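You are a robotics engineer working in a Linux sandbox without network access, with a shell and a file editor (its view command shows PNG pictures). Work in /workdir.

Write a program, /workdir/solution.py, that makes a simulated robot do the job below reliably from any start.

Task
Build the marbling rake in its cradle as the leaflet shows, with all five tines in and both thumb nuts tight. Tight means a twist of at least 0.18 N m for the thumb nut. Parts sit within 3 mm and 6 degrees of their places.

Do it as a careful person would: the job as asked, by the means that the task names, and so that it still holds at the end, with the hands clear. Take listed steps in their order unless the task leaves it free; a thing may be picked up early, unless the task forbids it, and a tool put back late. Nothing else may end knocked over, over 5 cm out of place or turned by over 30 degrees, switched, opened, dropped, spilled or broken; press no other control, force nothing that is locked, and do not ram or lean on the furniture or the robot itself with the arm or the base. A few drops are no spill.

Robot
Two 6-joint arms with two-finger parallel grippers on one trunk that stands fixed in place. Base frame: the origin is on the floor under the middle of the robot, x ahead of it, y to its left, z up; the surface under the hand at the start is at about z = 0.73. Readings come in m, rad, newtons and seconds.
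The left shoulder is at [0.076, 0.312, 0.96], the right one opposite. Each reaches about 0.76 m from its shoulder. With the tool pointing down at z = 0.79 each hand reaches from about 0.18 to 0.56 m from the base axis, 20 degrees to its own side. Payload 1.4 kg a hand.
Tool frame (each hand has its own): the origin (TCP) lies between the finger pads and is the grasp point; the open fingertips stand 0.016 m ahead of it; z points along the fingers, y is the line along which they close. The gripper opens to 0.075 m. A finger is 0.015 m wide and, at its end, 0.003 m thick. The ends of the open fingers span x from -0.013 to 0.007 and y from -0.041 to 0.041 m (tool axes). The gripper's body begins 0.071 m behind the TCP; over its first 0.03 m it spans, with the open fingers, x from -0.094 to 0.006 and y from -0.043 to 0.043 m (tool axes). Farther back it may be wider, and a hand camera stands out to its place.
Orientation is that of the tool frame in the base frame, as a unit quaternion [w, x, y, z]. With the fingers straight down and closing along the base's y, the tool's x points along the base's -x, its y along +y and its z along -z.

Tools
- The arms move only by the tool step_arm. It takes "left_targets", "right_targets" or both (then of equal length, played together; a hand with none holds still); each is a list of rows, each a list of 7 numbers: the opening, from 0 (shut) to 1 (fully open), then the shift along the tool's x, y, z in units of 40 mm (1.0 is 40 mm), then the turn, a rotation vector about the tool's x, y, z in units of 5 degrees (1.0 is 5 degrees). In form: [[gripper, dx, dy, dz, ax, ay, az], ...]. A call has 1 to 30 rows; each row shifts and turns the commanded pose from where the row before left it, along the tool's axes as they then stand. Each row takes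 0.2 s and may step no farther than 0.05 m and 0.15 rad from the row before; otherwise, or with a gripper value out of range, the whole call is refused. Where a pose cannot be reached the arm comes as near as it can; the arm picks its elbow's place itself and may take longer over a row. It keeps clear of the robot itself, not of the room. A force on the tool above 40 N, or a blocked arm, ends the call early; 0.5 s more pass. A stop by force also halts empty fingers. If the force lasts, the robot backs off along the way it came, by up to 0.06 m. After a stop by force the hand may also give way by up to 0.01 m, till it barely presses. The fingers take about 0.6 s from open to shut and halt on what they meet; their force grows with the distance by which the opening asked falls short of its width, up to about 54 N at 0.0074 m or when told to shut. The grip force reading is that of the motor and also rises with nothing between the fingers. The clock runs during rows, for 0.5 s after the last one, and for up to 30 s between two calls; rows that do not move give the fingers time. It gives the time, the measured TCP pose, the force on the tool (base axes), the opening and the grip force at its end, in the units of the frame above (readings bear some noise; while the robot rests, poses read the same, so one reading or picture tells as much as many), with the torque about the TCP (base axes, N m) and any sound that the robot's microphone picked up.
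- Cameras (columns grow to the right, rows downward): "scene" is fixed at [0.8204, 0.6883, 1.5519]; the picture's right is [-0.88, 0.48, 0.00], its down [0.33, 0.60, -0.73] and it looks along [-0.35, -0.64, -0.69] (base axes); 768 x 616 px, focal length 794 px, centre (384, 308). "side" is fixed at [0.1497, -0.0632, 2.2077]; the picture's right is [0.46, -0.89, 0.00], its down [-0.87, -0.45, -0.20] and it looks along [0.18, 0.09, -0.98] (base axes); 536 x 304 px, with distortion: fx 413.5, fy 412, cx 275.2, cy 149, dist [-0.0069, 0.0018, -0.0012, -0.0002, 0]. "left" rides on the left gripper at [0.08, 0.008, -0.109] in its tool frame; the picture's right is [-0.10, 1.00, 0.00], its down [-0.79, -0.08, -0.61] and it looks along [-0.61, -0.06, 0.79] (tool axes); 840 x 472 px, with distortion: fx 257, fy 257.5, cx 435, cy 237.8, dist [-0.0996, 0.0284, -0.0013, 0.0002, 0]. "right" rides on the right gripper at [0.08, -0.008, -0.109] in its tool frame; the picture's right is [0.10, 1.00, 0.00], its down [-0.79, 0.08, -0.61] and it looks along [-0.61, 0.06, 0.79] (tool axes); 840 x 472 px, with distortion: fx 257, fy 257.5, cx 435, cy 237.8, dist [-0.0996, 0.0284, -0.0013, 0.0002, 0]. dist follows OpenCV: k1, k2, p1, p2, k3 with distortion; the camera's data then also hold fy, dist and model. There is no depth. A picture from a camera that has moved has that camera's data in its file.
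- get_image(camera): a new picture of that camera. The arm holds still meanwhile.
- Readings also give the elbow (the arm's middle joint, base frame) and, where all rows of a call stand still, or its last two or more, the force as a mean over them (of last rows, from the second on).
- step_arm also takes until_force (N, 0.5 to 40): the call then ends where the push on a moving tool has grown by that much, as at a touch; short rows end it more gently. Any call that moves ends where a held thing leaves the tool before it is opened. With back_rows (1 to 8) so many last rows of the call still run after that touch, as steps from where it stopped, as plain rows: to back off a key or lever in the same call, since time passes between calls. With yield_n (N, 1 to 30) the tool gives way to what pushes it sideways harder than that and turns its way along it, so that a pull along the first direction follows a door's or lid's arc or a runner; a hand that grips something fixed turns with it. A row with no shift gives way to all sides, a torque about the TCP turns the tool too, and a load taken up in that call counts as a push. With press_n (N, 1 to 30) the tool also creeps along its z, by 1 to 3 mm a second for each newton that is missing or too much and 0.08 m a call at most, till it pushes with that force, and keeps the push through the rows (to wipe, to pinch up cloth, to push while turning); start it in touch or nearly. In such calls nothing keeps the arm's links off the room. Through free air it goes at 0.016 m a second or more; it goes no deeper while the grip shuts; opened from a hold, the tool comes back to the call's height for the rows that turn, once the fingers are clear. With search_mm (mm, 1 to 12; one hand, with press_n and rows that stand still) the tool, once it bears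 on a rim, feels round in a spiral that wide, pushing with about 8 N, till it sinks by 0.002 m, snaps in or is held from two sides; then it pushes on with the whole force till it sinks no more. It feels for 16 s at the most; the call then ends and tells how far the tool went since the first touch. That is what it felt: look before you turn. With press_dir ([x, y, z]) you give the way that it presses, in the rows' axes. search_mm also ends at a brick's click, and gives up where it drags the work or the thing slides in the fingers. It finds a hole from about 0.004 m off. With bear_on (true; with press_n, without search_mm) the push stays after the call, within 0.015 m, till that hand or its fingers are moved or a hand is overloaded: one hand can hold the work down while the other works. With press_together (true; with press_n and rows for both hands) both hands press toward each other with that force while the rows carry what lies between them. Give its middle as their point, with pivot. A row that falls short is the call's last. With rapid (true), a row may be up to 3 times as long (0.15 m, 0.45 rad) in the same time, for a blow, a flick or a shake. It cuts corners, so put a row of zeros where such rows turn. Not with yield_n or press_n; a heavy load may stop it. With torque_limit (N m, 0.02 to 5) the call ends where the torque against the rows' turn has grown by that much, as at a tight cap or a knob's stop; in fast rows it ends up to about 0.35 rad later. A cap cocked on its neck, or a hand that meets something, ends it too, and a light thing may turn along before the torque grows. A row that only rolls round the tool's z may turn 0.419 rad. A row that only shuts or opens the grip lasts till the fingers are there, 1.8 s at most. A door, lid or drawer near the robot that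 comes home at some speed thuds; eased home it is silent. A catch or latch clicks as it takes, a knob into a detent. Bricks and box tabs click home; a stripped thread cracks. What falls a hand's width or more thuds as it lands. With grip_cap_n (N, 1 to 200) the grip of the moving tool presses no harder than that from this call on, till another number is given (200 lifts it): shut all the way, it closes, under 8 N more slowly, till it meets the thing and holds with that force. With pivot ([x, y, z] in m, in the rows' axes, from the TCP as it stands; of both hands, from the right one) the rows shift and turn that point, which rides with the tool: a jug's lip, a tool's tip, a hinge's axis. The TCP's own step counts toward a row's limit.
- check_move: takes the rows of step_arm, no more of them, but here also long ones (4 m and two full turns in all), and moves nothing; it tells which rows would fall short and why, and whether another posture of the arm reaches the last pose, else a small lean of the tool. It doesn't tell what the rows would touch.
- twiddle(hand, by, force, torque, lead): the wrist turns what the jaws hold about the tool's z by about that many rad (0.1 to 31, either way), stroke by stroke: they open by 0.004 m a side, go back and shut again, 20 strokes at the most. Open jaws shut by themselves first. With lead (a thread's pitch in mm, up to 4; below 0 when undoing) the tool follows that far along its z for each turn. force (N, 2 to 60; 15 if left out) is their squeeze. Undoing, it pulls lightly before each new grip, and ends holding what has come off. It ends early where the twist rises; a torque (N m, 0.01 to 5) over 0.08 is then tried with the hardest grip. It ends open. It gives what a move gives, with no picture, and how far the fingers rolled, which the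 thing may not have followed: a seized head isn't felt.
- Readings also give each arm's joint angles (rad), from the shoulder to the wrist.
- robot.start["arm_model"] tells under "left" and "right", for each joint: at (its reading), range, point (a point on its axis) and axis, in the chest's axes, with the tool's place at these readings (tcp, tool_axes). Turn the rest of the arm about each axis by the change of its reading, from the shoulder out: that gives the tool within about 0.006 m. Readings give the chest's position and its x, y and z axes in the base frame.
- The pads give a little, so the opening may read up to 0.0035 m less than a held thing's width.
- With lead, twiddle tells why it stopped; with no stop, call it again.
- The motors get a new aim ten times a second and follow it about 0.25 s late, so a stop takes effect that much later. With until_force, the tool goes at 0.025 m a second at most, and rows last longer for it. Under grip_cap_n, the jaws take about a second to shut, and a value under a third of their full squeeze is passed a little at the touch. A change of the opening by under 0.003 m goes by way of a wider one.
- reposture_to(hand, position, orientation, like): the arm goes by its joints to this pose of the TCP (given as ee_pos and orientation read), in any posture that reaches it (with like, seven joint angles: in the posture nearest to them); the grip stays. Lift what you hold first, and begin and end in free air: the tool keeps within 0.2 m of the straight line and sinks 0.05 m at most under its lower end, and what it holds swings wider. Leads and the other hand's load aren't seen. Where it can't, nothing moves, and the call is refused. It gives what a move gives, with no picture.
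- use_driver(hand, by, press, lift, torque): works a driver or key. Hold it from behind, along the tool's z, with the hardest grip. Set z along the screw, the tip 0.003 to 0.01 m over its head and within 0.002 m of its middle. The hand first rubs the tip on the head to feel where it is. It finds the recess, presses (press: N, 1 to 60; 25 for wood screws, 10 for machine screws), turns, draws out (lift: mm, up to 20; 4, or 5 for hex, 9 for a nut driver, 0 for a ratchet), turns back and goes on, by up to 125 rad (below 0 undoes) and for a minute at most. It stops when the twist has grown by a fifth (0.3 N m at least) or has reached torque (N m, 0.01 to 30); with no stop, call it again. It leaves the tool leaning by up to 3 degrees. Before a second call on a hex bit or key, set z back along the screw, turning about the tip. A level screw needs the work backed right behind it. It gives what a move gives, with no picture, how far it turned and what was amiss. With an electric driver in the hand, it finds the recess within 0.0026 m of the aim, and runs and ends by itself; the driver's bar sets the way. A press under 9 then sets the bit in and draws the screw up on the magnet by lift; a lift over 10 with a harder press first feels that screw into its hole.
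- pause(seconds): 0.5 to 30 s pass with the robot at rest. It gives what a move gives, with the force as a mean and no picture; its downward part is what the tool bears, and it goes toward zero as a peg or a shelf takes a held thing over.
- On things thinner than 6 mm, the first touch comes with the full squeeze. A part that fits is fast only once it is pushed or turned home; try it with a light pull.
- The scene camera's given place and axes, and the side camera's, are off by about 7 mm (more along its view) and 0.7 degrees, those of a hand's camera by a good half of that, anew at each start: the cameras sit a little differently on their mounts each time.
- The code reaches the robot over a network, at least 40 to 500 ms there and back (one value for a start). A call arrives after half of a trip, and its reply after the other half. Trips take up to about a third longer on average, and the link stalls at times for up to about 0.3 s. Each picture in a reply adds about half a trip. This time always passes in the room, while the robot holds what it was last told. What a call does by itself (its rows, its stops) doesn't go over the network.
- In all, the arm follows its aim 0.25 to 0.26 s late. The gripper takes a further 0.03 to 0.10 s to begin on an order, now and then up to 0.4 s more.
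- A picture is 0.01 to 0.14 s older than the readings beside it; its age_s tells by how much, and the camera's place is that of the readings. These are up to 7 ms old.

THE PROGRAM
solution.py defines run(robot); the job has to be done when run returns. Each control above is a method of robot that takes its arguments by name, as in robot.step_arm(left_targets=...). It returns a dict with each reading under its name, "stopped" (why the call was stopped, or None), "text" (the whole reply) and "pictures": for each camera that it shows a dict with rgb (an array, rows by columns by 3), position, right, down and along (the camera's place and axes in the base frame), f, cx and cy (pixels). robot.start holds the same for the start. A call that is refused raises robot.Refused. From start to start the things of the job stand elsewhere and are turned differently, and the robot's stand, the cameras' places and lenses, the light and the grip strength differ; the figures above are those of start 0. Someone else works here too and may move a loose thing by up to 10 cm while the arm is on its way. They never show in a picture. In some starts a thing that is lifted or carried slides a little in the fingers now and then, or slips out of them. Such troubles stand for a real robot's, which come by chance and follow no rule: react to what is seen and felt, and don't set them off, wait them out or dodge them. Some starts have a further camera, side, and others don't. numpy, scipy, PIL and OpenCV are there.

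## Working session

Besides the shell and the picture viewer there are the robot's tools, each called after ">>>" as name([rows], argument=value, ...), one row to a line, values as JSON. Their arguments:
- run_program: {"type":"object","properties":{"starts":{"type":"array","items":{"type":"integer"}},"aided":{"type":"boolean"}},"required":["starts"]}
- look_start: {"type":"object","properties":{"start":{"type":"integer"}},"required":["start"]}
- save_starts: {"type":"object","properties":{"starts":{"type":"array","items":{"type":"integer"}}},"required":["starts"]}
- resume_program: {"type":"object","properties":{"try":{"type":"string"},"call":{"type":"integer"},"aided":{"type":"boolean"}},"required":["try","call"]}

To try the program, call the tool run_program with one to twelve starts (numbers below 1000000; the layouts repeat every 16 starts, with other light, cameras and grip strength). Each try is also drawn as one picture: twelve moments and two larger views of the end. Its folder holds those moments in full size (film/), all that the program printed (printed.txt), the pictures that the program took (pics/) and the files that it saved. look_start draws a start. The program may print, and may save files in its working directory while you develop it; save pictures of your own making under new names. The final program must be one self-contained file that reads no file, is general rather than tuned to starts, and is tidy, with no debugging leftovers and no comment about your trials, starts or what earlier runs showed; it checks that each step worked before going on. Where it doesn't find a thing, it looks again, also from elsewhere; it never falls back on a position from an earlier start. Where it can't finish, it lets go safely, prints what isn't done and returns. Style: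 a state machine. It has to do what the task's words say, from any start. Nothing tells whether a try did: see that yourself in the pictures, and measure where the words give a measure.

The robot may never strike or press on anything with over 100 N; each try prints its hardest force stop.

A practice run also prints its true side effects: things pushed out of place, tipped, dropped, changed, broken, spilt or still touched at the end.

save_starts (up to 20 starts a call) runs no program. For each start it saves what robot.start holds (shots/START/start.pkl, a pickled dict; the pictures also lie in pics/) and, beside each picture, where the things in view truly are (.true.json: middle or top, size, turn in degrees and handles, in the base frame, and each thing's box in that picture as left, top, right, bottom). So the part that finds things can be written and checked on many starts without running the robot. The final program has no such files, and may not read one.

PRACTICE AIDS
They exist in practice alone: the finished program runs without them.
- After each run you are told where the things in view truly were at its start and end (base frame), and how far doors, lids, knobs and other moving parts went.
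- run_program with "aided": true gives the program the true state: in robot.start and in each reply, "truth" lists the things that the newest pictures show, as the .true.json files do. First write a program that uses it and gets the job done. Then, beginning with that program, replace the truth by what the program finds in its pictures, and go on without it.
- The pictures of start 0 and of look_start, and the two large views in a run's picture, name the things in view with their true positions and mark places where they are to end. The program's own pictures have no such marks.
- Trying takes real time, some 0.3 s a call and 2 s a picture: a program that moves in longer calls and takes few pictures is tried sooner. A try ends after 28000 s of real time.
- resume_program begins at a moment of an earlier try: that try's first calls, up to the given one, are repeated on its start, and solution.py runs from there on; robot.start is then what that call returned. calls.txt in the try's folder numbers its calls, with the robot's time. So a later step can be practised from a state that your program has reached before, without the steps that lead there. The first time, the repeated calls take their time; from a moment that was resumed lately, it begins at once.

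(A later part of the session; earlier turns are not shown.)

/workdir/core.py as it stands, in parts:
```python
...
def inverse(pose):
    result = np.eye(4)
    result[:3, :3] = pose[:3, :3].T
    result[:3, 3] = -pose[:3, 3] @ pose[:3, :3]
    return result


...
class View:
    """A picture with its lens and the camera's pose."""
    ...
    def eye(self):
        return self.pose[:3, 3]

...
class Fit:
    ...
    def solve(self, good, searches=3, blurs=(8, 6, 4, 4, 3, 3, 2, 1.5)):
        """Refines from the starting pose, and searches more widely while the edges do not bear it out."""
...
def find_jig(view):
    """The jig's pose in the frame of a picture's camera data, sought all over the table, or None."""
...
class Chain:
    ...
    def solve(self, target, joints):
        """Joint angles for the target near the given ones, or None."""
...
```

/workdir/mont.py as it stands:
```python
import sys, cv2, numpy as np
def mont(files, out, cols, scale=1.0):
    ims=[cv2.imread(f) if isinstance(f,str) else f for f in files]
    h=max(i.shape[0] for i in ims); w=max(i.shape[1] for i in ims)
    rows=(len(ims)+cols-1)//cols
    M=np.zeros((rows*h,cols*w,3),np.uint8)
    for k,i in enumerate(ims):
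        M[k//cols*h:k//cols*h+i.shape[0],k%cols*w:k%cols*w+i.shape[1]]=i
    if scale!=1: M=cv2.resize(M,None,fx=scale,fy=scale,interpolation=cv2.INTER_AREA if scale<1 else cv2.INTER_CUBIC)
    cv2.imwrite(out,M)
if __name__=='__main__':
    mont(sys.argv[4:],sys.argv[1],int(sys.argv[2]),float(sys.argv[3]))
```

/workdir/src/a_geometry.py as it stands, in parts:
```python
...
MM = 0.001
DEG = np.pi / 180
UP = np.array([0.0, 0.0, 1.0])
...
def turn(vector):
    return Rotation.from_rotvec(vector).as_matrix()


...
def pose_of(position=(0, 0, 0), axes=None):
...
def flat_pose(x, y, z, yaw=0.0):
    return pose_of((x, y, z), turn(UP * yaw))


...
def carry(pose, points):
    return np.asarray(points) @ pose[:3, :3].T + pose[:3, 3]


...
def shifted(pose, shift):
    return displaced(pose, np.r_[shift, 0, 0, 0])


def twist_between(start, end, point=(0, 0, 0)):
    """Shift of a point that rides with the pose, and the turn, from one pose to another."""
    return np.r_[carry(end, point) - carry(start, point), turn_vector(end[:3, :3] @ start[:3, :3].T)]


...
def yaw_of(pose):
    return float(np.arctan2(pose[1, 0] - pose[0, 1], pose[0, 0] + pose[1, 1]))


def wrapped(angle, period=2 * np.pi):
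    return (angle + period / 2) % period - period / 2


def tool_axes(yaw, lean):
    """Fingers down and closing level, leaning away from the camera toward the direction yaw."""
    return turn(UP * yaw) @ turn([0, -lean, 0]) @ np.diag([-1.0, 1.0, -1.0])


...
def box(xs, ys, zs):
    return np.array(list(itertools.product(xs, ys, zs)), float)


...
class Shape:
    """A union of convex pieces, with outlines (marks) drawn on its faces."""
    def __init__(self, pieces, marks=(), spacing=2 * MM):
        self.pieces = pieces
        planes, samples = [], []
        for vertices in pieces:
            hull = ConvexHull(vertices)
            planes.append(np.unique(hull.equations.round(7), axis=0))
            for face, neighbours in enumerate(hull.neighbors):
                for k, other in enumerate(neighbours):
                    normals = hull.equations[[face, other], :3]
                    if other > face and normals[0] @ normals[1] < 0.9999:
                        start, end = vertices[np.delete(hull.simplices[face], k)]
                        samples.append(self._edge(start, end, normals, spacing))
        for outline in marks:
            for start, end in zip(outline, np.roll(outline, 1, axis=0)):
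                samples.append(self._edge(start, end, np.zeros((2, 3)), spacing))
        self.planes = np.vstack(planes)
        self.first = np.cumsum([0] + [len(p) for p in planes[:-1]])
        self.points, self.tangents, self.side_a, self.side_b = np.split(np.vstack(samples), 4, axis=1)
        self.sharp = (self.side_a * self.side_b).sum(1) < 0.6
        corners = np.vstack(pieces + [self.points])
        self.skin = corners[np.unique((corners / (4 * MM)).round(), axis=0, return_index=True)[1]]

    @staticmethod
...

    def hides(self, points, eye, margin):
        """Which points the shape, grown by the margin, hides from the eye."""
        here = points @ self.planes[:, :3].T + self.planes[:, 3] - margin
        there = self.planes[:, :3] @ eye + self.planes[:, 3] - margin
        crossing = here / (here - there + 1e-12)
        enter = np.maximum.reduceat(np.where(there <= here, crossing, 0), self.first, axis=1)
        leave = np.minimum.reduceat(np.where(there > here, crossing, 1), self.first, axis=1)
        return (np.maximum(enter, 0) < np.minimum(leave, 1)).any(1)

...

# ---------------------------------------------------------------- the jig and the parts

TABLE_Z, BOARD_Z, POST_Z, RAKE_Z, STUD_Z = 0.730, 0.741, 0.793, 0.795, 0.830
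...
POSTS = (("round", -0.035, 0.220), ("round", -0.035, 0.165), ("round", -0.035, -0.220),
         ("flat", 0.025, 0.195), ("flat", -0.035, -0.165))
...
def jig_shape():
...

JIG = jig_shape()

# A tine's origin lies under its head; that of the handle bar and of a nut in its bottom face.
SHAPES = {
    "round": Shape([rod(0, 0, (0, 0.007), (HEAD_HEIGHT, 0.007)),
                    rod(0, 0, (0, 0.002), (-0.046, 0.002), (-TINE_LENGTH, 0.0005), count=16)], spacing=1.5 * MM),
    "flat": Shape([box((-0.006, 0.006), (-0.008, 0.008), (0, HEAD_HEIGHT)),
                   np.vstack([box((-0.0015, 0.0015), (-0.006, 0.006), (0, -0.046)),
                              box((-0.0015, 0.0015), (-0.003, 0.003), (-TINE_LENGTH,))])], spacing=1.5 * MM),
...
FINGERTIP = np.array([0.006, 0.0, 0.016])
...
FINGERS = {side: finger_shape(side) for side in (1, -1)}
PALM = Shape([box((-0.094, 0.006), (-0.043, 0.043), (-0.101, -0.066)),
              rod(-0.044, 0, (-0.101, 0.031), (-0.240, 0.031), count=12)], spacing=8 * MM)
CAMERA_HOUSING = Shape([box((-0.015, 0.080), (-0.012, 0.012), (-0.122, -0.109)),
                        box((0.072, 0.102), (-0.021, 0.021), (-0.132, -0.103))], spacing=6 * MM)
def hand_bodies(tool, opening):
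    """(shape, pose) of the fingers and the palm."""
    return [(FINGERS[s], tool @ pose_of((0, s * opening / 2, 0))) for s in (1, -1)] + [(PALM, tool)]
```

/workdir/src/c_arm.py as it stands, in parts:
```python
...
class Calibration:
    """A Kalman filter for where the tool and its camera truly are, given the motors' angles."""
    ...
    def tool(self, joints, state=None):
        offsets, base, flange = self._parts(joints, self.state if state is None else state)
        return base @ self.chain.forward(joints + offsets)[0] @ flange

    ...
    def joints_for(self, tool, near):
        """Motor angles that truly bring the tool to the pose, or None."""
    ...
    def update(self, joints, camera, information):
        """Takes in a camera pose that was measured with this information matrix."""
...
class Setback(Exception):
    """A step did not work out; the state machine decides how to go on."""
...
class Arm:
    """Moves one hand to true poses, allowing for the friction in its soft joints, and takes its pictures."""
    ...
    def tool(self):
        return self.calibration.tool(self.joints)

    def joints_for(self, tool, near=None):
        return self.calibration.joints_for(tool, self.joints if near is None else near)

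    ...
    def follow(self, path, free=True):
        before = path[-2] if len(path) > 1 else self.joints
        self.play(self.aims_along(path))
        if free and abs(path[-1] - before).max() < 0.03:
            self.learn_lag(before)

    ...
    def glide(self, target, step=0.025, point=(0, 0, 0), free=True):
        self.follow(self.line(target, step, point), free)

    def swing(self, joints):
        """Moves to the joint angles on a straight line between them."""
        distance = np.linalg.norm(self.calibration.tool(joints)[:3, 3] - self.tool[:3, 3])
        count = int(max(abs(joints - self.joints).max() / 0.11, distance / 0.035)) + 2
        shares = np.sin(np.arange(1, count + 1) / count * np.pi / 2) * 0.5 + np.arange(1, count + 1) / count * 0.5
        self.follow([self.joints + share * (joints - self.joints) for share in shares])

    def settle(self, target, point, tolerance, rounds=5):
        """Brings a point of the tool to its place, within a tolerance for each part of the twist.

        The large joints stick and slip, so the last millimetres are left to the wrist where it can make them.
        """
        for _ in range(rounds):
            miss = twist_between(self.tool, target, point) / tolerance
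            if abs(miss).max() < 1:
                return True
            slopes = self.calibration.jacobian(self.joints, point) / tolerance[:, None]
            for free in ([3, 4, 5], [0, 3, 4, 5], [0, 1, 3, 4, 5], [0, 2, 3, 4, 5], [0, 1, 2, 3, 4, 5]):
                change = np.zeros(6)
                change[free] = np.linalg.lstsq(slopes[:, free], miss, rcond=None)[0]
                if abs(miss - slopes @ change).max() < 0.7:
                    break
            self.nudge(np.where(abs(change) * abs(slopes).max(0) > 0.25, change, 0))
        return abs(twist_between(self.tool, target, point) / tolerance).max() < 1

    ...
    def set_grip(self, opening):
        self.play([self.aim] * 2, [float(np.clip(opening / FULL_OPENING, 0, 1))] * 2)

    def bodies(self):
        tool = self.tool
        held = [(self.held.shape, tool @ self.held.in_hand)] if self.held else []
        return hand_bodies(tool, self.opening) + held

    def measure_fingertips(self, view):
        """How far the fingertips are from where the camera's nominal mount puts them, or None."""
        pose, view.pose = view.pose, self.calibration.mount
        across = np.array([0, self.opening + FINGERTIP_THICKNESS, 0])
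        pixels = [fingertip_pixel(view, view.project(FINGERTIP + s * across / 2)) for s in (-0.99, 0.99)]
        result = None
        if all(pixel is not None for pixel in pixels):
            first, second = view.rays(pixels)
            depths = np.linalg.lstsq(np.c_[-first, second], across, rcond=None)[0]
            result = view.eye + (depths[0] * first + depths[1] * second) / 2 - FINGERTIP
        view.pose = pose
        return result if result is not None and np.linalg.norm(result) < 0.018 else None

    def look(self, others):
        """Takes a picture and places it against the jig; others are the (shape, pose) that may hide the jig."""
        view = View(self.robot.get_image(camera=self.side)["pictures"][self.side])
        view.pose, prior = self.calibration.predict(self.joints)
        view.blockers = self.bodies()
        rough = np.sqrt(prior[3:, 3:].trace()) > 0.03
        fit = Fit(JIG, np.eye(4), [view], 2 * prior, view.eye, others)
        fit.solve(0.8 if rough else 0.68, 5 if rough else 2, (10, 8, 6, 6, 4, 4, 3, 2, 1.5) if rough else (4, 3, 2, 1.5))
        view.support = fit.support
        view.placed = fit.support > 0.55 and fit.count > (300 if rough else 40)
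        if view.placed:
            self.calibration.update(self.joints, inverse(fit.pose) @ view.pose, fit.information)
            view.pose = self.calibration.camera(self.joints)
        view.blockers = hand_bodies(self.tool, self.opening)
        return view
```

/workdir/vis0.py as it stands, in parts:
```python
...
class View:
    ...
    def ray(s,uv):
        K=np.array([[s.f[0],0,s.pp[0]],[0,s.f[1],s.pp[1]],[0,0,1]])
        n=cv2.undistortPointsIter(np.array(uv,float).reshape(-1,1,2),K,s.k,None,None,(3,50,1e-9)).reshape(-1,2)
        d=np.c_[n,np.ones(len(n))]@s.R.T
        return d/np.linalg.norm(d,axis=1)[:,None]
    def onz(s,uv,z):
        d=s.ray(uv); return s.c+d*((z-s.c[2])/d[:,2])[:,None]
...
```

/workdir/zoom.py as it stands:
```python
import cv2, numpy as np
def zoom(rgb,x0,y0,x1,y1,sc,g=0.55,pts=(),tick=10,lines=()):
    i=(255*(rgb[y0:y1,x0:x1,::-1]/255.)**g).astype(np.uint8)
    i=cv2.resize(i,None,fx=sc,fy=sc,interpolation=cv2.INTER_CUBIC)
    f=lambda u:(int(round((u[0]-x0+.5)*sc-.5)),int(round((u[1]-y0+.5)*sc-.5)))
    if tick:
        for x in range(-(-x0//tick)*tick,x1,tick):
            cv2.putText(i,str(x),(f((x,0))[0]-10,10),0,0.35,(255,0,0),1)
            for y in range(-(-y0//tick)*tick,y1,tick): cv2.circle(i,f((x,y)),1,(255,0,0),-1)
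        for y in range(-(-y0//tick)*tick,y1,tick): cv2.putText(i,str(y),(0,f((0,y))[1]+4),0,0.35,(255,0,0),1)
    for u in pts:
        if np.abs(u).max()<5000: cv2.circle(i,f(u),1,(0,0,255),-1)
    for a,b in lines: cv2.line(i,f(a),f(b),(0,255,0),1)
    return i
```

```bash
cd /workdir && cat kin.py; python3 -c "
import pickle,numpy as np
np.set_printoptions(suppress=True,precision=3,linewidth=200)
s=pickle.load(open('shots/0/start.pkl','rb'))
m=s['arm_model']['left']
for k in m: print(k,np.array(m[k]))
print(s['text'][:100] if 'text' in s else '', list(s.keys()))
"; cat vis0.py | head -60
```

```text
import numpy as np, pickle
from scipy.spatial.transform import Rotation as Rot
def rv(v): return Rot.from_rotvec(v).as_matrix()
class Kin:
    def __init__(s,m,chest=(0,0,0.96)):
        k=[0,1,3,4,5,6]
        s.at=np.array(m['at'])[k]; s.rng=np.array(m['range'])[k]; s.pt=np.array(m['point'])[k]+chest; s.ax=np.array(m['axis'])[k]
        s.ax/=np.linalg.norm(s.ax,axis=1)[:,None]
        s.tcp=np.array(m['tcp'])+chest; s.R=np.array(m['tool_axes']).T
        u,_,v=np.linalg.svd(s.R); s.R=u@v
    def fk(s,q):
        R=np.eye(3); t=np.zeros(3); P=[];A=[]
        for i in range(6):
            P.append(R@s.pt[i]+t); A.append(R@s.ax[i])
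            Ri=rv(s.ax[i]*(q[i]-s.at[i])); t=t+R@(s.pt[i]-Ri@s.pt[i]); R=R@Ri
        p=R@s.tcp+t; P=np.array(P);A=np.array(A)
        J=np.vstack([np.cross(A,p-P).T,A.T])
        return p,R@s.R,J,P
    def ik(s,p,R,q=None):
        q=s.at.copy() if q is None else q.copy()
        for _ in range(100):
            p0,R0,J,_=s.fk(q)
            e=np.r_[p-p0,0.2*Rot.from_matrix(R@R0.T).as_rotvec()]
            J=J.copy();J[3:]*=0.2
            if np.linalg.norm(e)<1e-5: break
            d=np.linalg.solve(J.T@J+1e-4*np.eye(6),J.T@e); d*=min(1,0.3/np.abs(d).max())
            q=np.clip(q+d,s.rng[:,0],s.rng[:,1])
        return q,np.linalg.norm(e)
R0=np.diag([-1.,1,-1])
def ori(yaw,lean):
    return rv([0,0,np.radians(yaw)])@rv([0,-np.radians(lean),0])@R0
if __name__=='__main__':
    s=pickle.load(open('shots/0/start.pkl','rb'))
    K=Kin(s['arm_model']['left'])
    print(K.fk(K.at)[:2])
    for nm,p in [('hole mid high',(0.555,0,0.865)),('hole mid low',(0.555,0,0.805)),('hole -.026',(0.555,-0.026,0.865)),('stud far',(0.555,0.028,0.84)),('stud',(0.555,0.078,0.84)),('flat post',(0.58,0.195,0.86)),('post',(0.52,0.165,0.86)),('handle',(0.708,0.154,0.78)),('handle2',(0.677,0.017,0.78)),('nut',(0.712,0.139,0.752))]:
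        print(nm,p)
        for lean in (-20,-10,0,10,20,30,40,50):
            row=''
            for yaw in range(-180,181,15):
                q,e=K.ik(np.array(p),ori(yaw,lean))
                row+=' %4.2f'%q[2] if e<1e-3 else '    .'
            print('%3d'%lean,row)
        print('   ',''.join('%5d'%y for y in range(-180,181,15)))
at [-0.624  0.098  0.     1.543  1.494  1.584 -0.623]
range [[-2.583  3.019]
 [-1.536  2.059]
 [ 0.     0.   ]
 [ 0.035  3.054]
 [-1.536  1.536]
 [ 0.035  3.107]
 [-2.059  2.059]]
point [[ 0.06   0.3   -0.041]
 [ 0.076  0.312  0.   ]
 [ 0.076  0.312  0.   ]
 [ 0.097  0.327  0.263]
 [ 0.299  0.472  0.305]
 [ 0.331  0.495  0.232]
 [ 0.299  0.473  0.196]]
axis [[ 0.     0.    -1.   ]
 [-0.585  0.811  0.   ]
 [ 0.     0.     0.   ]
 [-0.585  0.811  0.   ]
 [-0.585  0.811  0.   ]
 [ 0.811  0.585  0.006]
 [ 0.003 -0.015  1.   ]]
slides [False False False False False False False]
tcp [0.255 0.475 0.065]
tool_axes [[-1.    -0.002  0.003]
 [-0.002  1.     0.015]
 [-0.003  0.015 -1.   ]]
time_s: 0.0
left_ee_pos: [0.2549, 0.4749, 1.0254]
left_orientation: [-0.002, -0.001, 1.0, 0.008]
lef ['stopped', 'text', 'time_s', 'left_ee_pos', 'left_orientation', 'left_ft_force', 'left_torque', 'left_width', 'left_grasp_force', 'left_joint angles', 'left_elbow', 'right_ee_pos', 'right_orientation', 'right_ft_force', 'right_torque', 'right_width', 'right_grasp_force', 'right_joint angles', 'right_elbow', 'chest position', 'chest axes', 'pictures', 'arm_model']
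import numpy as np, cv2, pickle
from scipy.spatial.transform import Rotation as Rot
from scipy.ndimage import map_coordinates
def rv(v): return Rot.from_rotvec(v).as_matrix()
def lg(R): return Rot.from_matrix(R).as_rotvec()
def ortho(R):
    u,_,v=np.linalg.svd(R); return u@v
class View:
    def __init__(s,pic,width=None):
        s.rgb=pic['rgb']; s.h,s.w=s.rgb.shape[:2]
        s.c=np.array(pic['position'],float); s.R=ortho(np.array([pic['right'],pic['down'],pic['along']],float).T)
        s.f=np.array([pic['f'],pic.get('fy',pic['f'])],float); s.pp=np.array([pic['cx'],pic['cy']])-0.5
        s.k=np.array(pic.get('dist',np.zeros(5)),float)
        s.c0,s.R0=s.c.copy(),s.R.copy()
        s.img=cv2.GaussianBlur(np.sqrt(s.rgb.astype(np.float32)/255),(0,0),0.6)
        s.mask=np.ones((s.h,s.w),bool)
    def pix(s,Q):
        z=np.maximum(Q[...,2],1e-3); x=np.clip(Q[...,0]/z,-3,3); y=np.clip(Q[...,1]/z,-3,3)
        r=x*x+y*y; k=s.k; g=1+r*(k[0]+r*(k[1]+r*k[4]))
        return np.stack([x*g+2*k[2]*x*y+k[3]*(r+2*x*x),y*g+k[2]*(r+2*y*y)+2*k[3]*x*y],-1)*s.f+s.pp
    def proj(s,P,c=None,R=None):
        return s.pix((P-(s.c if c is None else c))@(s.R if R is None else R))
    def ray(s,uv):
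        K=np.array([[s.f[0],0,s.pp[0]],[0,s.f[1],s.pp[1]],[0,0,1]])
        n=cv2.undistortPointsIter(np.array(uv,float).reshape(-1,1,2),K,s.k,None,None,(3,50,1e-9)).reshape(-1,2)
        d=np.c_[n,np.ones(len(n))]@s.R.T
        return d/np.linalg.norm(d,axis=1)[:,None]
    def onz(s,uv,z):
        d=s.ray(uv); return s.c+d*((z-s.c[2])/d[:,2])[:,None]
G=dict(bx0=-0.09,bx1=0.16,by=0.28,bz=0.741,tz=0.73,pw=0.014,pwy=0.014,pz=0.793,rx=0.016,ry=0.096,rz0=0.779,rz=0.795,cx=0.027,cy0=0.068,cy1=0.107,cz=0.791,sy=0.078,sr=0.004,sz=0.83,pitch=0.026,hr=0.0025,slx=0.0017,sly=0.006,p1=0.165,p2=0.22,px=-0.035,tr=0.007,tz1=0.807,fx=0.006,fy=0.008)
def prims(g):
    B=[([g['bx0'],-g['by'],g['tz']],[g['bx1'],g['by'],g['bz']]),([-g['rx'],-g['ry'],g['rz0']],[g['rx'],g['ry'],g['rz']]),
       ([-g['cx'],g['cy0'],g['bz']],[g['cx'],g['cy1'],g['cz']]),([-g['cx'],-g['cy1'],g['bz']],[g['cx'],-g['cy0'],g['cz']])]
    C=[(0,g['sy'],g['rz'],g['sz'],g['sr']),(0,-g['sy'],g['rz'],g['sz'],g['sr'])]
    for x,y,k in [(g['px'],g['p1'],0),(g['px'],g['p2'],0),(g['px'],-g['p1'],1),(g['px'],-g['p2'],0),(0.025,0.195,1)]:
        B.append(([x-g['pw'],y-g['pwy'],g['bz']],[x+g['pw'],y+g['pwy'],g['pz']]))
        if k: B.append(([x-g['fx'],y-g['fy'],g['pz']],[x+g['fx'],y+g['fy'],g['tz1']]))
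        else: C.append((x,y,g['pz'],g['tz1'],g['tr']))
    return np.array(B),np.array(C)
def seg(a,b,n):
    a=np.array(a,float);b=np.array(b,float);t=(np.arange(n)+0.5)/n*0.86+0.07
    return a+t[:,None]*(b-a),np.tile((b-a)/np.linalg.norm(b-a),(n,1))
def circ(x,y,z,r,n):
    t=np.arange(n)*2*np.pi/n
    return np.c_[x+r*np.cos(t),y+r*np.sin(t),np.full(n,z)],np.c_[-np.sin(t),np.cos(t),0*t]
def edges(g,c):
    B,C=prims(g);B0,_=prims(G0);E=[];L=[]
    for ib,((lo,hi),(l0,h0)) in enumerate(zip(B,B0)):
        for ax in range(3):
            n=int(np.clip((h0[ax]-l0[ax])/0.005,3,40))
            for i in (0,1):
                for j in (0,1):
                    a=lo.copy();a[(ax+1)%3]=(lo,hi)[i][(ax+1)%3];a[(ax+2)%3]=(lo,hi)[j][(ax+2)%3];b=a.copy();b[ax]=hi[ax]
                    E.append(seg(a,b,n));L+=[ib]*n
    for ic,(x,y,z0,z1,r) in enumerate(C):
        d=np.array([c[0]-x,c[1]-y]);D=np.linalg.norm(d);a=np.arctan2(d[1],d[0]);b=np.arccos(min(1,r/D))
        for t in (a+b,a-b):
            E.append(seg([x+r*np.cos(t),y+r*np.sin(t),z0],[x+r*np.cos(t),y+r*np.sin(t),z1],6));L+=[20+ic]*6
        E.append(circ(x,y,z1,r,12));E.append(circ(x,y,z0,r,12));L+=[20+ic]*24
    for k in (-2,0,2): E.append(circ(0,k*g['pitch'],g['rz'],g['hr'],10));L+=[30]*10
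```

```bash
cd /workdir && python3 - <<'E'
import pickle,numpy as np,cv2,sys
sys.path.insert(0,'.')
import vis0
from zoom import zoom
V=pickle.load(open('views5.pkl','rb'))
print({k:(v.c.round(3)) for k,v in V.items()})
from mont import mont
mont([zoom(V[k].rgb,0,0,840,300,1.5,tick=0) for k in ('h1','h2','n1')],'v/m1.png',1)
E
```

```text
{'own1': array([-0.272,  0.214,  1.02 ]), 'own0.7': array([-0.272,  0.213,  1.02 ]), 'own0.4': array([-0.272,  0.214,  1.02 ]), 'own0.2': array([-0.272,  0.213,  1.02 ]), 'own0': array([-0.272,  0.213,  1.02 ]), 'L1': array([-0.248,  0.044,  0.942]), 'R1': array([-0.151, -0.253,  0.969]), 'R2': array([-0.249, -0.232,  0.922]), 'L3': array([-0.135,  0.103,  0.943]), 'R3': array([-0.249, -0.232,  0.922]), 'h1': array([-0.029,  0.169,  0.862]), 'h2': array([-0.02 ,  0.289,  0.866]), 'n1': array([-0.151,  0.311,  0.906])}
```

View /workdir/v/m1.png

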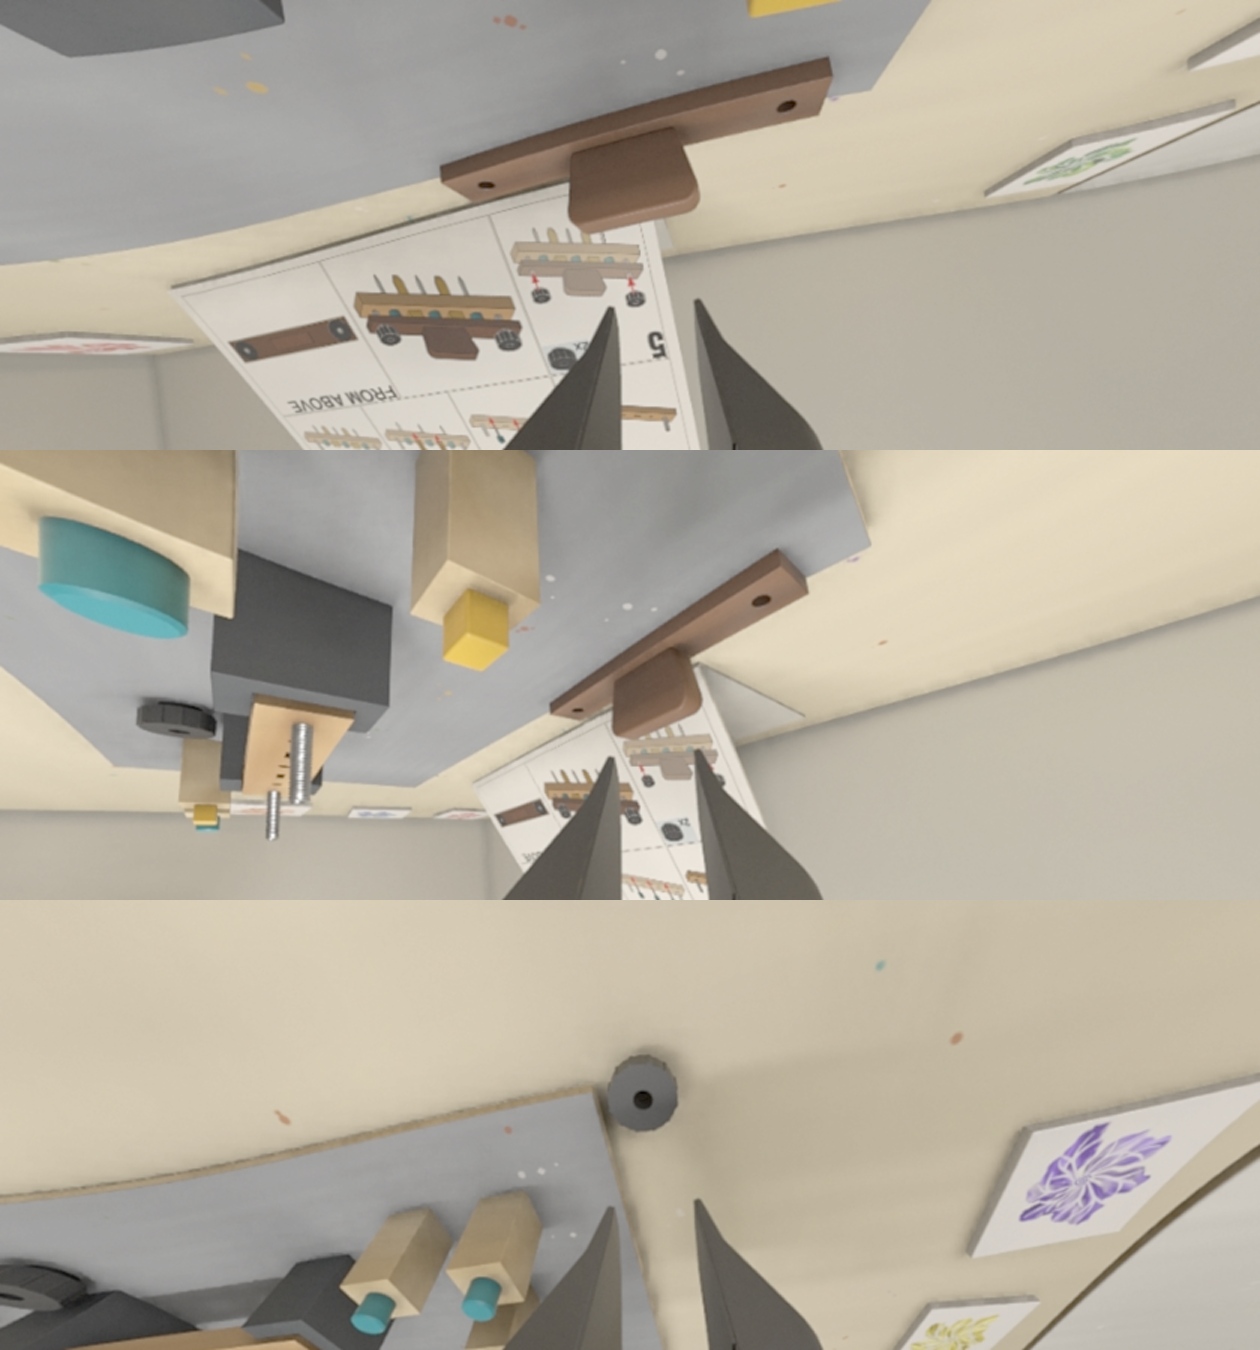

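```bash
cd /workdir && python3 - <<'E'
import pickle,numpy as np,cv2,sys
import vis0
np.set_printoptions(suppress=True,precision=4,linewidth=200)
V=pickle.load(open('views5.pkl','rb'))
def tri(obs):
    A=np.zeros((3,3));b=np.zeros(3)
    for k,uv in obs:
        d=V[k].ray([uv])[0];M=np.eye(3)-np.outer(d,d);A+=M;b+=M@V[k].c
    return np.linalg.solve(A,b)
# leaflet lower corners
print(V['h1'].onz([(172/1.5,287/1.5)],0.73),V['h2'].onz([(476/1.5,(782-450)/1.5),(700/1.5,(664-450)/1.5),(805/1.5,(716-450)/1.5)],0.73))
print(tri([('h1',(172/1.5,287/1.5)),('h2',(476/1.5,(782-450)/1.5))]))
from core import *
s=pickle.load(open('shots/0/start.pkl','rb'))
vs={}
for c in ('scene','side'):
    v=View(s['pictures'][c]);p=find_jig(v);v.pose=inverse(p)@v.pose;vs[c]=v
from zoom import zoom
cv2.imwrite('v/m1.png',zoom(vs['side'].rgb,100,0,450,200,3.5,tick=20))
E
```

```text
[[ 0.2398 -0.2705  0.73  ]] [[ 0.2418 -0.264   0.73  ]
 [ 0.2118  0.1562  0.73  ]
 [ 0.402   0.17    0.73  ]]
[ 0.2613 -0.3055  0.7197]
```

View /workdir/v/m1.png

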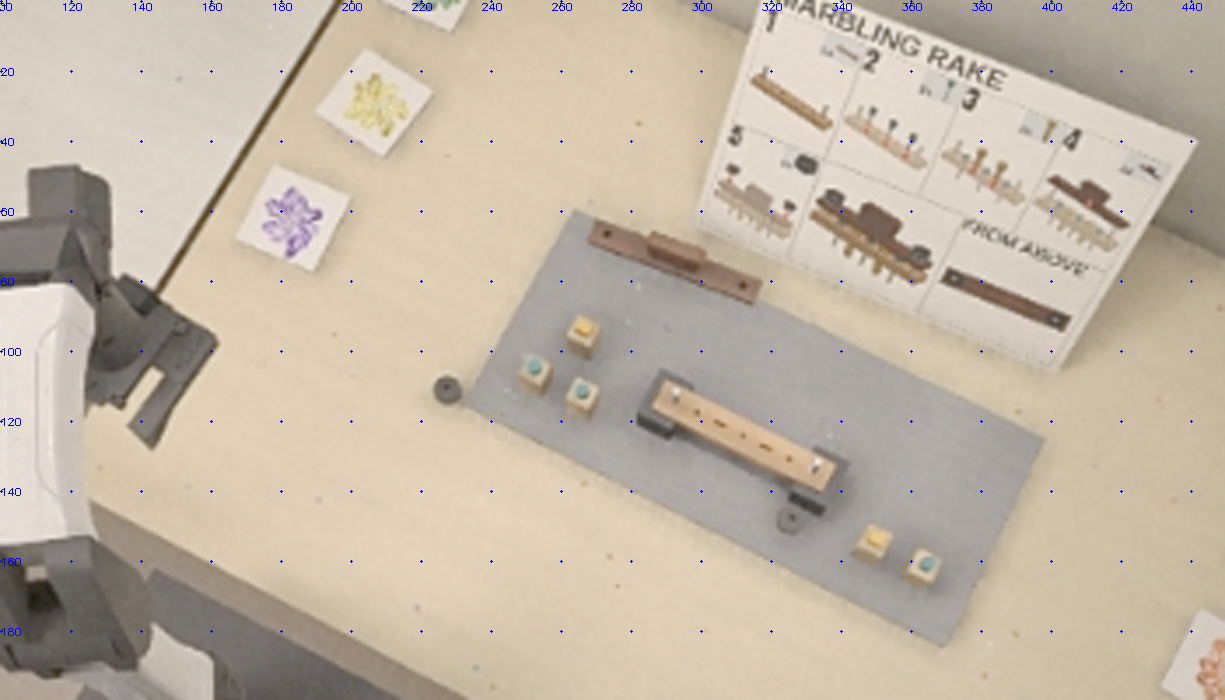

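```bash
cd /workdir && python3 - <<'E'
import re
s=open('src/a_geometry.py').read()
s=s.replace("""        self.skin = corners[np.unique((corners / (4 * MM)).round(), axis=0, return_index=True)[1]]
""","""        self.skin = corners[np.unique((corners / (3 * MM)).round(), axis=0, return_index=True)[1]]
        self.low, self.high = corners.min(0), corners.max(0)
""")
s=s.replace('''    def hides(self, points, eye, margin):''','''    def nearest(self, points, limit):
        """The least distance of any of the points, as far as it is below the limit."""
        near = points[((points > self.low - limit) & (points < self.high + limit)).all(1)]
        return min(limit, self.distance(near).min()) if len(near) else limit

    def hides(self, points, eye, margin):''')
s=s.replace('''# ---------------------------------------------------------------- the jig and the parts
''','''def clearance(bodies, obstacles, limit=0.02):
    """The least distance between two lists of (shape, pose), as far as it is below the limit."""
    for (shape, pose), (other, other_pose) in itertools.product(bodies, obstacles):
        relative = inverse(other_pose) @ pose
        middle = carry(relative, (shape.low + shape.high) / 2)
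        outside = np.maximum(np.maximum(other.low - middle, middle - other.high), 0)
        if np.linalg.norm(outside) < np.linalg.norm(shape.high - shape.low) / 2 + max(limit, 0):
            limit = min(limit, other.nearest(carry(relative, shape.skin), max(limit, 0)),
                        shape.nearest(carry(inverse(relative), other.skin), max(limit, 0)))
    return limit


# ---------------------------------------------------------------- the jig and the parts
''')
s=s.replace('''JIG = jig_shape()
''','''JIG = jig_shape()
TABLE_AND_LEAFLET = Shape([box((-0.6, 0.6), (-1, 1), (0.6, TABLE_Z)),
                           np.vstack([box((0.19, 0.6), (-0.4, 0.4), (TABLE_Z,)),
                                      box((0.30, 0.6), (-0.4, 0.4), (1.0,))])], spacing=1.0)
''')
open('src/a_geometry.py','w').write(s)
E
cat > src/d_world.py <<'E'
# ---------------------------------------------------------------- the workplace

class Part:
    """A tine, the handle bar or a nut: where it is, and how it lies in the hand while it is held."""

    def __init__(self, kind, pose=None):
        self.kind, self.shape, self.pose = kind, SHAPES[kind], pose
        self.in_hand = None
        self.seat = None


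def grip_pose(point, yaw, lean):
    """The tool's pose that has the fingers' lowest corner just behind and below the point."""
    axes = tool_axes(yaw, lean)
    return pose_of(point - axes @ FINGERTIP - turn(UP * yaw) @ [1.5 * MM * min(1, lean / 0.5) + 5 * MM * max(0, 1 - lean / 0.5), 0, 0], axes)


class Workplace:
    """What is known of the things on the table, and how the arms get about between them."""

    def __init__(self, robot):
        self.robot = robot
        self.parts = [Part(kind, flat_pose(x, y, POST_Z)) for kind, x, y in POSTS]
        self.fixed_views, jigs = [], []
        for name in ("scene", "side"):
            if name in robot.start["pictures"]:
                view = View(robot.start["pictures"][name])
                jig = find_jig(view)
                if jig is not None:
                    jigs.append(np.r_[carry(jig, (0, 0, 0.77))[:2], yaw_of(jig)])
                    view.pose = inverse(jig) @ view.pose
                    self.fixed_views.append(view)
        x, y, yaw = np.mean(jigs, axis=0)
        self.arms = [Arm(robot, side, flat_pose(x, y, 0, yaw)) for side in ("left", "right")]

    def things(self, *ignored):
        return [(part.shape, part.pose) for part in self.parts
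                if part.pose is not None and part.in_hand is None and part not in ignored]

    def obstacles(self, *ignored):
        return [(JIG, np.eye(4)), (TABLE_AND_LEAFLET, np.eye(4))] + self.things(*ignored)

    def look(self, arm):
        others = [body for other in self.arms if other is not arm for body in other.bodies()]
        return arm.look(self.things(), others)

    def travel(self, arm, joints, room=0.012):
        """Goes to the joint angles through free air, raising the arm on the way as far as needed."""
        obstacles = self.obstacles() + [body for other in self.arms if other is not arm for body in other.bodies()]
        ends = [clearance(arm.bodies_at(arm.calibration.tool(end)), obstacles, room) for end in (arm.joints, joints)]
        best = None
        for lift in (0, 0.07, 0.14, 0.24, 0.36, 0.5):
            corners = [arm.joints, arm.raised(arm.joints, lift), arm.raised(joints, lift), joints] if lift else [arm.joints, joints]
            worst = 0.0
            for leg, (start, end) in enumerate(zip(corners, corners[1:])):
                for share in np.linspace(0, 1, int(abs(end - start).max() / 0.03) + 2):
                    here = start + share * (end - start)
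                    needed = min([room] + [gap + 0.1 * abs(here - corner).max() - MM for gap, corner in zip(ends, (arm.joints, joints))])
                    worst = min(worst, clearance(arm.bodies_at(arm.calibration.tool(here)), obstacles, room) - needed)
                    if best and worst < best[0]:
                        break
            if best is None or worst > best[0]:
                best = (worst, corners)
            if worst == 0:
                break
        if best[0] < -0.006:
            raise Setback(f"the {arm.side} arm finds no free way")
        arm.swing(best[1][1:])

E
python3 - <<'E'
s=open('/workdir/src/c_arm.py').read()
old=s[s.index("    def swing(self, joints):"):s.index("    def settle(")]
new='''    def swing(self, corners):
        """Moves through joint angles on straight lines between them, easing into each."""
        path, start = [], self.joints
        for end in corners:
            distance = np.linalg.norm((self.calibration.tool(end) - self.calibration.tool(start))[:3, 3])
            count = int(max(abs(end - start).max() / 0.1, distance / 0.03)) + 3
            path += [start + share * (end - start) for share in np.sin(np.arange(1, count + 1) / count * np.pi / 2)]
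            start = end
        self.follow(path)

    def raised(self, joints, angle):
        """The joint angles with the shoulder drawn up and the hand's lean kept."""
        return np.clip(joints + angle * np.array([0, -1, 0, 1, 0, 0]), self.chain.low + 0.03, self.chain.high - 0.03)

    def posture(self, tool):
        """Joint angles for the tool's pose with the elbow up, or None."""
        x, y, _ = carry(inverse(self.calibration.base), tool[:3, 3]) - self.chain.points[0]
        if np.hypot(x, y) > 0.76:
            return None
        heading = np.arctan2(y, x)
        roll = wrapped(yaw_of(pose_of(axes=tool[:3, :3] @ np.diag([-1, 1, -1]))) - heading)
        return self.joints_for(tool, np.array([-heading, 0.8, 1.4, 0.6, np.pi / 2, np.clip(roll, -1.9, 1.9)]))

    def ease(self, joints):
        """How far the joints are from their limits and the elbow from being straight."""
        return min((joints - self.chain.low).min(), (self.chain.high - joints).min(), (joints[2] - 0.45) / 2)

'''
s=s.replace(old,new)
old=s[s.index("    def bodies(self):"):s.index("    def measure_fingertips(")]
new='''    def bodies_at(self, tool, opening=None):
        held = [(self.held.shape, tool @ self.held.in_hand)] if self.held else []
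        return hand_bodies(tool, self.opening if opening is None else opening) + [(CAMERA_HOUSING, tool)] + held

    def bodies(self):
        return self.bodies_at(self.tool)

'''
s=s.replace(old,new)
s=s.replace('''    def look(self, others):
        """Takes a picture and places it against the jig; others are the (shape, pose) that may hide the jig."""''','''    def look(self, things, other_hand):
        """Takes a picture and places it against the jig, which the things and the other hand may hide in part."""''')
s=s.replace("        view.blockers = self.bodies()\n","        view.blockers = [body for body in self.bodies() if body[0] is not CAMERA_HOUSING] + other_hand\n")
s=s.replace("2 * prior, view.eye, others)","2 * prior, view.eye, things)")
s=s.replace("        view.blockers = hand_bodies(self.tool, self.opening)\n","        view.blockers = hand_bodies(self.tool, self.opening) + other_hand\n")
open('/workdir/src/c_arm.py','w').write(s)
E
cat > build.sh <<'E'
#!/bin/bash
# usage: build.sh [extra files...]
cd /workdir
cat src/a_geometry.py src/b_vision.py src/c_arm.py src/d_world.py > core.py
cat core.py "$@" > solution.py
E
chmod +x build.sh; ./build.sh
cat > t2.py <<'E'
from core import *
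import pickle,time
np.set_printoptions(suppress=True,linewidth=200,precision=2)
s=pickle.load(open('shots/0/start.pkl','rb'))
R=type('R',(),{'start':s})
W=Workplace(R)
a=W.arms[0]
print(a.tool[:3,3])
for yaw in (-60,0,60):
  for lean in (0,20,40):
    t=time.time();q=a.posture(pose_of((-0.15,0.2,0.85),tool_axes(yaw*DEG,lean*DEG)));t1=time.time()-t
    t=time.time();c=clearance(a.bodies_at(a.calibration.tool(q)),W.obstacles());print(yaw,lean,q,round(t1,3),c,round(time.time()-t,4))
print([len(x.skin) for x in (JIG,PALM,CAMERA_HOUSING,FINGERS[1],*SHAPES.values())])
E
python3 t2.py
```

```text
[-0.29  0.48  1.03]
-60 0 [ 0.38  0.5   1.72  0.92  1.57 -0.67] 0.002 0.02 0.0013
-60 20 [ 0.27  0.29  2.02  0.58  1.33 -0.75] 0.001 0.02 0.0009
-60 40 [ 0.13  0.15  2.29  0.23  1.03 -0.79] 0.001 0.02 0.0009
0 0 [0.27 0.54 1.67 0.94 1.57 0.26] 0.001 0.02 0.001
0 20 [0.31 0.26 2.07 0.48 1.67 0.29] 0.002 0.02 0.0011
0 40 [ 0.38  0.06  2.44 -0.02  1.81  0.29] 0.002 0.02 0.0012
60 0 [0.18 0.43 1.83 0.88 1.57 1.22] 0.001 0.02 0.0011
60 20 [0.34 0.35 1.92 0.8  1.91 1.37] 0.001 0.02 0.0009
60 40 [0.51 0.38 1.96 0.79 2.27 1.55] 0.001 0.02 0.0009
[2576, 388, 164, 284, 182, 98, 478, 220]
```

```bash
cd /workdir && cat > exp/dev.py <<'E'

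# ---- dev only
import pickle, traceback, time as _time
np.set_printoptions(suppress=True, linewidth=200, precision=2)
LOG = {'views': [], 'notes': []}
def keep(tag, view, arm=None, **more):
    ok, enc = cv2.imencode('.png', view.rgb[..., ::-1])
    d = dict(tag=tag, png=enc.tobytes(), pose=view.pose.copy(), focal=view.focal, centre=view.centre, lens=view.lens,
             support=getattr(view, 'support', 0), placed=getattr(view, 'placed', 0), **more)
    if arm is not None:
        d.update(side=arm.side, tool=arm.tool, opening=arm.opening, joints=arm.joints.copy(), aim=arm.aim.copy(),
                 state=arm.calibration.state.copy(), mount=arm.calibration.mount.copy(),
                 held=None if arm.held is None else (arm.held.kind, arm.held.in_hand.copy()))
    LOG['views'].append(d)
    return len(LOG['views']) - 1
def save():
    pickle.dump(LOG, open('log.pkl', 'wb'))
def mm(x): return np.round(np.asarray(x) * 1000, 1)
E
cat > exp/e6.py <<'E'

def run(robot):
    try:
        main(robot)
    except Exception:
        traceback.print_exc()
    save()
    print(' ' * 1900)

def main(robot):
    W = Workplace(robot)
    L, R = W.arms
    def look(arm, tag):
        before = arm.tool
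        t = _time.process_time()
        v = W.look(arm)
        k = keep(tag, v, arm)
        print(k, arm.side, tag, 'sup %.2f' % v.support, v.placed, 'corr', mm(twist_between(before, arm.tool, FINGERTIP)), 'cpu %.1f' % (_time.process_time() - t))
        return v
    for arm in W.arms:
        tips = []
        s = arm.sign
        for p, yaw, lean in (((-0.19, s * 0.24, 0.96), 0, 10), ((-0.13, s * 0.12, 0.91), -s * 30, 20), ((-0.10, s * 0.28, 0.90), -s * 50, 5), ((-0.10, s * 0.10, 0.89), 0, 40)):
            q = arm.posture(pose_of(p, tool_axes(yaw * DEG, lean * DEG)))
            W.travel(arm, q)
            v = look(arm, 'survey')
            r = arm.measure_fingertips(v)
            print('   joint miss', mm(arm.joints - q), 'tips', None if r is None else mm(r))
            if r is not None: tips.append(r)
        off = np.median(tips, axis=0)
        arm.calibration.mount[:3, 3] -= off
        arm.calibration.state[Calibration.FLANGE] += off
        W.travel(arm, arm.posture(pose_of((-0.19, s * 0.30, 0.96), tool_axes(0, 0.2))))
        look(arm, 'park')
    TOL = np.r_[0.5 * MM, 0.5 * MM, 1.0 * MM, 0.03, 0.03, 0.03]
    for part, seat, yaw0, yaw1, lean in ((W.parts[1], 0.052, -15, -30, 35), (W.parts[3], 0.026, 0, 0, 42)):
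        arm = L
        g = grip_pose(part.pose[:3, 3] + 3 * MM * UP, yaw0 * DEG, lean * DEG)
        arm.set_grip(0.032)
        W.travel(arm, arm.posture(shifted(g, 0.04 * UP)))
        look(arm, 'hover')
        arm.glide(shifted(g, 0.004 * UP), step=0.012)
        print('miss', mm(twist_between(arm.tool, g, FINGERTIP)))
        for _ in range(2):
            look(arm, 'at')
            ok = arm.settle(g, FINGERTIP, TOL * 1.5)
            print('miss', ok, mm(twist_between(arm.tool, g, FINGERTIP)))
        arm.set_grip(0)
        print('width', arm.opening, arm.reply['left_grasp_force'])
        look(arm, 'shut')
        part.in_hand = inverse(arm.tool) @ part.pose
        arm.held = part
        print('in hand', mm(part.in_hand[:3, 3]))
        arm.glide(shifted(arm.tool, 0.02 * UP), step=0.008)
        look(arm, 'lift20')
        arm.glide(shifted(g, 0.066 * UP), step=0.012)
        look(arm, 'lift')
        # show to the other hand
        show = grip_pose(np.array([-0.14, 0.0, 0.86]), -10 * DEG, lean * DEG)
        W.travel(arm, arm.posture(show))
        look(arm, 'show')
        for p, yaw, ln in (((-0.15, -0.07, 0.84), 85, 35),):
            W.travel(R, R.posture(pose_of(p, tool_axes(yaw * DEG, ln * DEG))))
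            look(R, 'other')
        W.travel(R, R.posture(pose_of((-0.09, -0.13, 0.86), tool_axes(60 * DEG, 40 * DEG))))
        tip = carry(part.in_hand, (0, 0, -TINE_LENGTH))
        def target(height):
            return flat_pose(0, seat, RAKE_Z + TINE_LENGTH + height, (yaw1 - yaw0) * DEG) @ inverse(part.in_hand)
        W.travel(arm, arm.posture(target(0.018)))
        look(arm, 'over')
        arm.glide(target(0.005), step=0.006)
        for _ in range(2):
            look(arm, 'near')
            ok = arm.settle(target(0.003), tip, TOL)
            print('miss', ok, mm(twist_between(arm.tool, target(0.003), tip)), 'lag', mm(arm.lag[1]), mm(arm.lag[-1]))
        look(arm, 'near')
        look(R, 'othernear')
        for h in (-0.002, -0.008, -0.03, -0.05):
            arm.glide(target(h), step=0.004 if h > -0.01 else 0.008, free=False)
            print('h', h, 'miss', mm(twist_between(arm.tool, target(h), tip)), 'F', arm.reply['left_ft_force'])
            look(arm, 'in')
        arm.set_grip(0.021)
        part.pose = flat_pose(0, seat, RAKE_Z); part.in_hand = None; arm.held = None
        arm.glide(shifted(arm.tool, 0.04 * UP), step=0.012)
        look(arm, 'done')
        W.travel(R, R.posture(pose_of((-0.19, -0.30, 0.96), tool_axes(0, 0.2))))
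E
./build.sh exp/dev.py exp/e6.py
```

```text
(no output)
```

>>> run_program(starts=[0,9])

```text
start 0: the program ran to its end; ended at 180 s after 121 calls; force stops 0; side effects: none; picture: runs/006_start0/film.png
truly, at the start (base frame, m): round tine middle [0.52, 0.22, 0.775], turned -90.0 degrees; round tine middle [0.52, 0.165, 0.775], turned -90.0 degrees; round tine middle [0.52, -0.22, 0.775], turned -90.0 degrees; flat tine middle [0.58, 0.195, 0.775], turned -90.0 degrees; flat tine middle [0.52, -0.165, 0.775], turned -90.0 degrees; handle bar middle [0.708, 0.154, 0.765], turned 96.0 degrees; thumb nut middle [0.47, 0.301, 0.738], turned 100.0 degrees; thumb nut middle [0.51, -0.082, 0.749], turned -36.0 degrees; orange poured coaster middle [0.575, -0.54, 0.734], turned -93.0 degrees; purple poured coaster middle [0.565, 0.545, 0.734], turned -86.0 degrees
truly, at the end (base frame, m): round tine middle [0.52, 0.22, 0.775], turned -90.0 degrees; round tine middle [0.555, 0.051, 0.777], turned -107.0 degrees; round tine middle [0.52, -0.22, 0.775], turned -90.0 degrees; flat tine middle [0.555, 0.026, 0.777], turned -90.0 degrees; flat tine middle [0.52, -0.165, 0.775], turned -90.0 degrees; handle bar middle [0.708, 0.154, 0.765], turned 96.0 degrees; thumb nut middle [0.47, 0.301, 0.738], turned 100.0 degrees; thumb nut middle [0.51, -0.082, 0.749], turned -36.0 degrees; rake head middle [0.555, -0.001, 0.804], turned -90.0 degrees; rake parts board middle [0.59, 0.0, 0.761], turned -90.0 degrees; rake leaflet middle [0.868, -0.044, 0.863], turned -86.0 degrees; orange poured coaster middle [0.575, -0.54, 0.734], turned -93.0 degrees
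iss [-1.3  2.7 -3.1  4.3  1.6  2. ] F [1.9, -0.1, 2.0]
41 left in sup 0.82 True corr [ 1.   1.7  0.6 -1.3 -0.3  3.2] cpu 0.1
h -0.008 miss [ 0.1  0.8 -0.4 -0.9 -3.7  0.4] F [1.4, 0.0, 1.4]
42 left in sup 0.83 True corr [ 0.2  0.3 -0.4  1.  -0.2  1. ] cpu 0.1
h -0.03 miss [-0.9 -0.4 -1.8 -1.5  0.1 -2.4] F [2.9, -2.8, 2.1]
43 left in sup 0.82 True corr [-0.3 -0.7 -0.2  0.4  0.2 -0.9] cpu 0.1
h -0.05 miss [-0.5  0.7 -1.  -2.6  3.9  1.2] F [-0.5, 2.0, 2.4]
44 left in sup 0.79 True corr [-0.   0.3  0.4 -1.   1.3  0.5] cpu 0.1
45 left done sup 0.82 True corr [-1.2 -1.9 -1.7  2.1  1.3 -5.5] cpu 0.4

start 9: the program ran to its end; ended at 143 s after 114 calls; force stops 0; side effects: none; picture: runs/006_start9/film.png
truly, at the start (base frame, m): round tine middle [0.52, 0.22, 0.775], turned -90.0 degrees; round tine middle [0.52, 0.165, 0.775], turned -90.0 degrees; round tine middle [0.52, -0.22, 0.775], turned -90.0 degrees; flat tine middle [0.58, 0.195, 0.775], turned -90.0 degrees; flat tine middle [0.52, -0.165, 0.775], turned -90.0 degrees; handle bar middle [0.663, -0.057, 0.765], turned -107.0 degrees; thumb nut middle [0.441, 0.051, 0.738], turned 68.0 degrees; thumb nut middle [0.474, -0.055, 0.749], turned -130.0 degrees; rake head middle [0.555, 0.0, 0.804], turned -90.0 degrees; purple poured coaster middle [0.565, 0.545, 0.734], turned -86.0 degrees; rake parts board middle [0.59, 0.0, 0.761], turned -90.0 degrees
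truly, at the end (base frame, m): round tine middle [0.52, 0.22, 0.775], turned -90.0 degrees; round tine middle [0.555, 0.051, 0.777], turned -110.0 degrees; round tine middle [0.52, -0.22, 0.775], turned -90.0 degrees; flat tine middle [0.47, 0.064, 0.748], turned 118.0 degrees; flat tine middle [0.52, -0.165, 0.775], turned -90.0 degrees; handle bar middle [0.663, -0.057, 0.765], turned -107.0 degrees; thumb nut middle [0.441, 0.051, 0.738], turned 68.0 degrees; thumb nut middle [0.474, -0.055, 0.749], turned -130.0 degrees; rake head middle [0.556, 0.0, 0.804], turned -90.0 degrees; rake parts board middle [0.59, 0.0, 0.761], turned -90.0 degrees; rake leaflet middle [0.869, -0.068, 0.863], turned -88.0 degrees; orange poured coaster middle [0.575, -0.54, 0.734], turned -93.0 degrees
 -2.4  1.   7.6 -0.8] F [0.1, -0.1, 2.5]
41 left in sup 0.83 True corr [ 0.  -0.1  0.4 -0.8 -0.4  0.1] cpu 0.1
h -0.008 miss [-4.6  2.2 -7.1 10.7 20.3 -0.5] F [-2.8, 2.6, 2.1]
42 left in sup 0.81 True corr [ 0.2 -0.2  0.3 -0.7 -0.9  0.1] cpu 0.1
h -0.03 miss [-12.3   7.3 -28.6  23.4  57.2  -1.7] F [-2.0, 0.6, 8.3]
43 left in sup 0.76 True corr [-0.2  0.2  0.7  0.5 -2.3  3.1] cpu 0.1
h -0.05 miss [-19.2   8.3 -48.5  31.7  89.8  -5.6] F [-4.8, 0.9, 12.4]
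44 left in sup 0.73 True corr [-0.5 -1.2  0.9  0.7 -2.  -1.4] cpu 0.1
45 left done sup 0.73 True corr [-0.5  0.9 -3.   0.3  7.  -1.7] cpu 0.2
```

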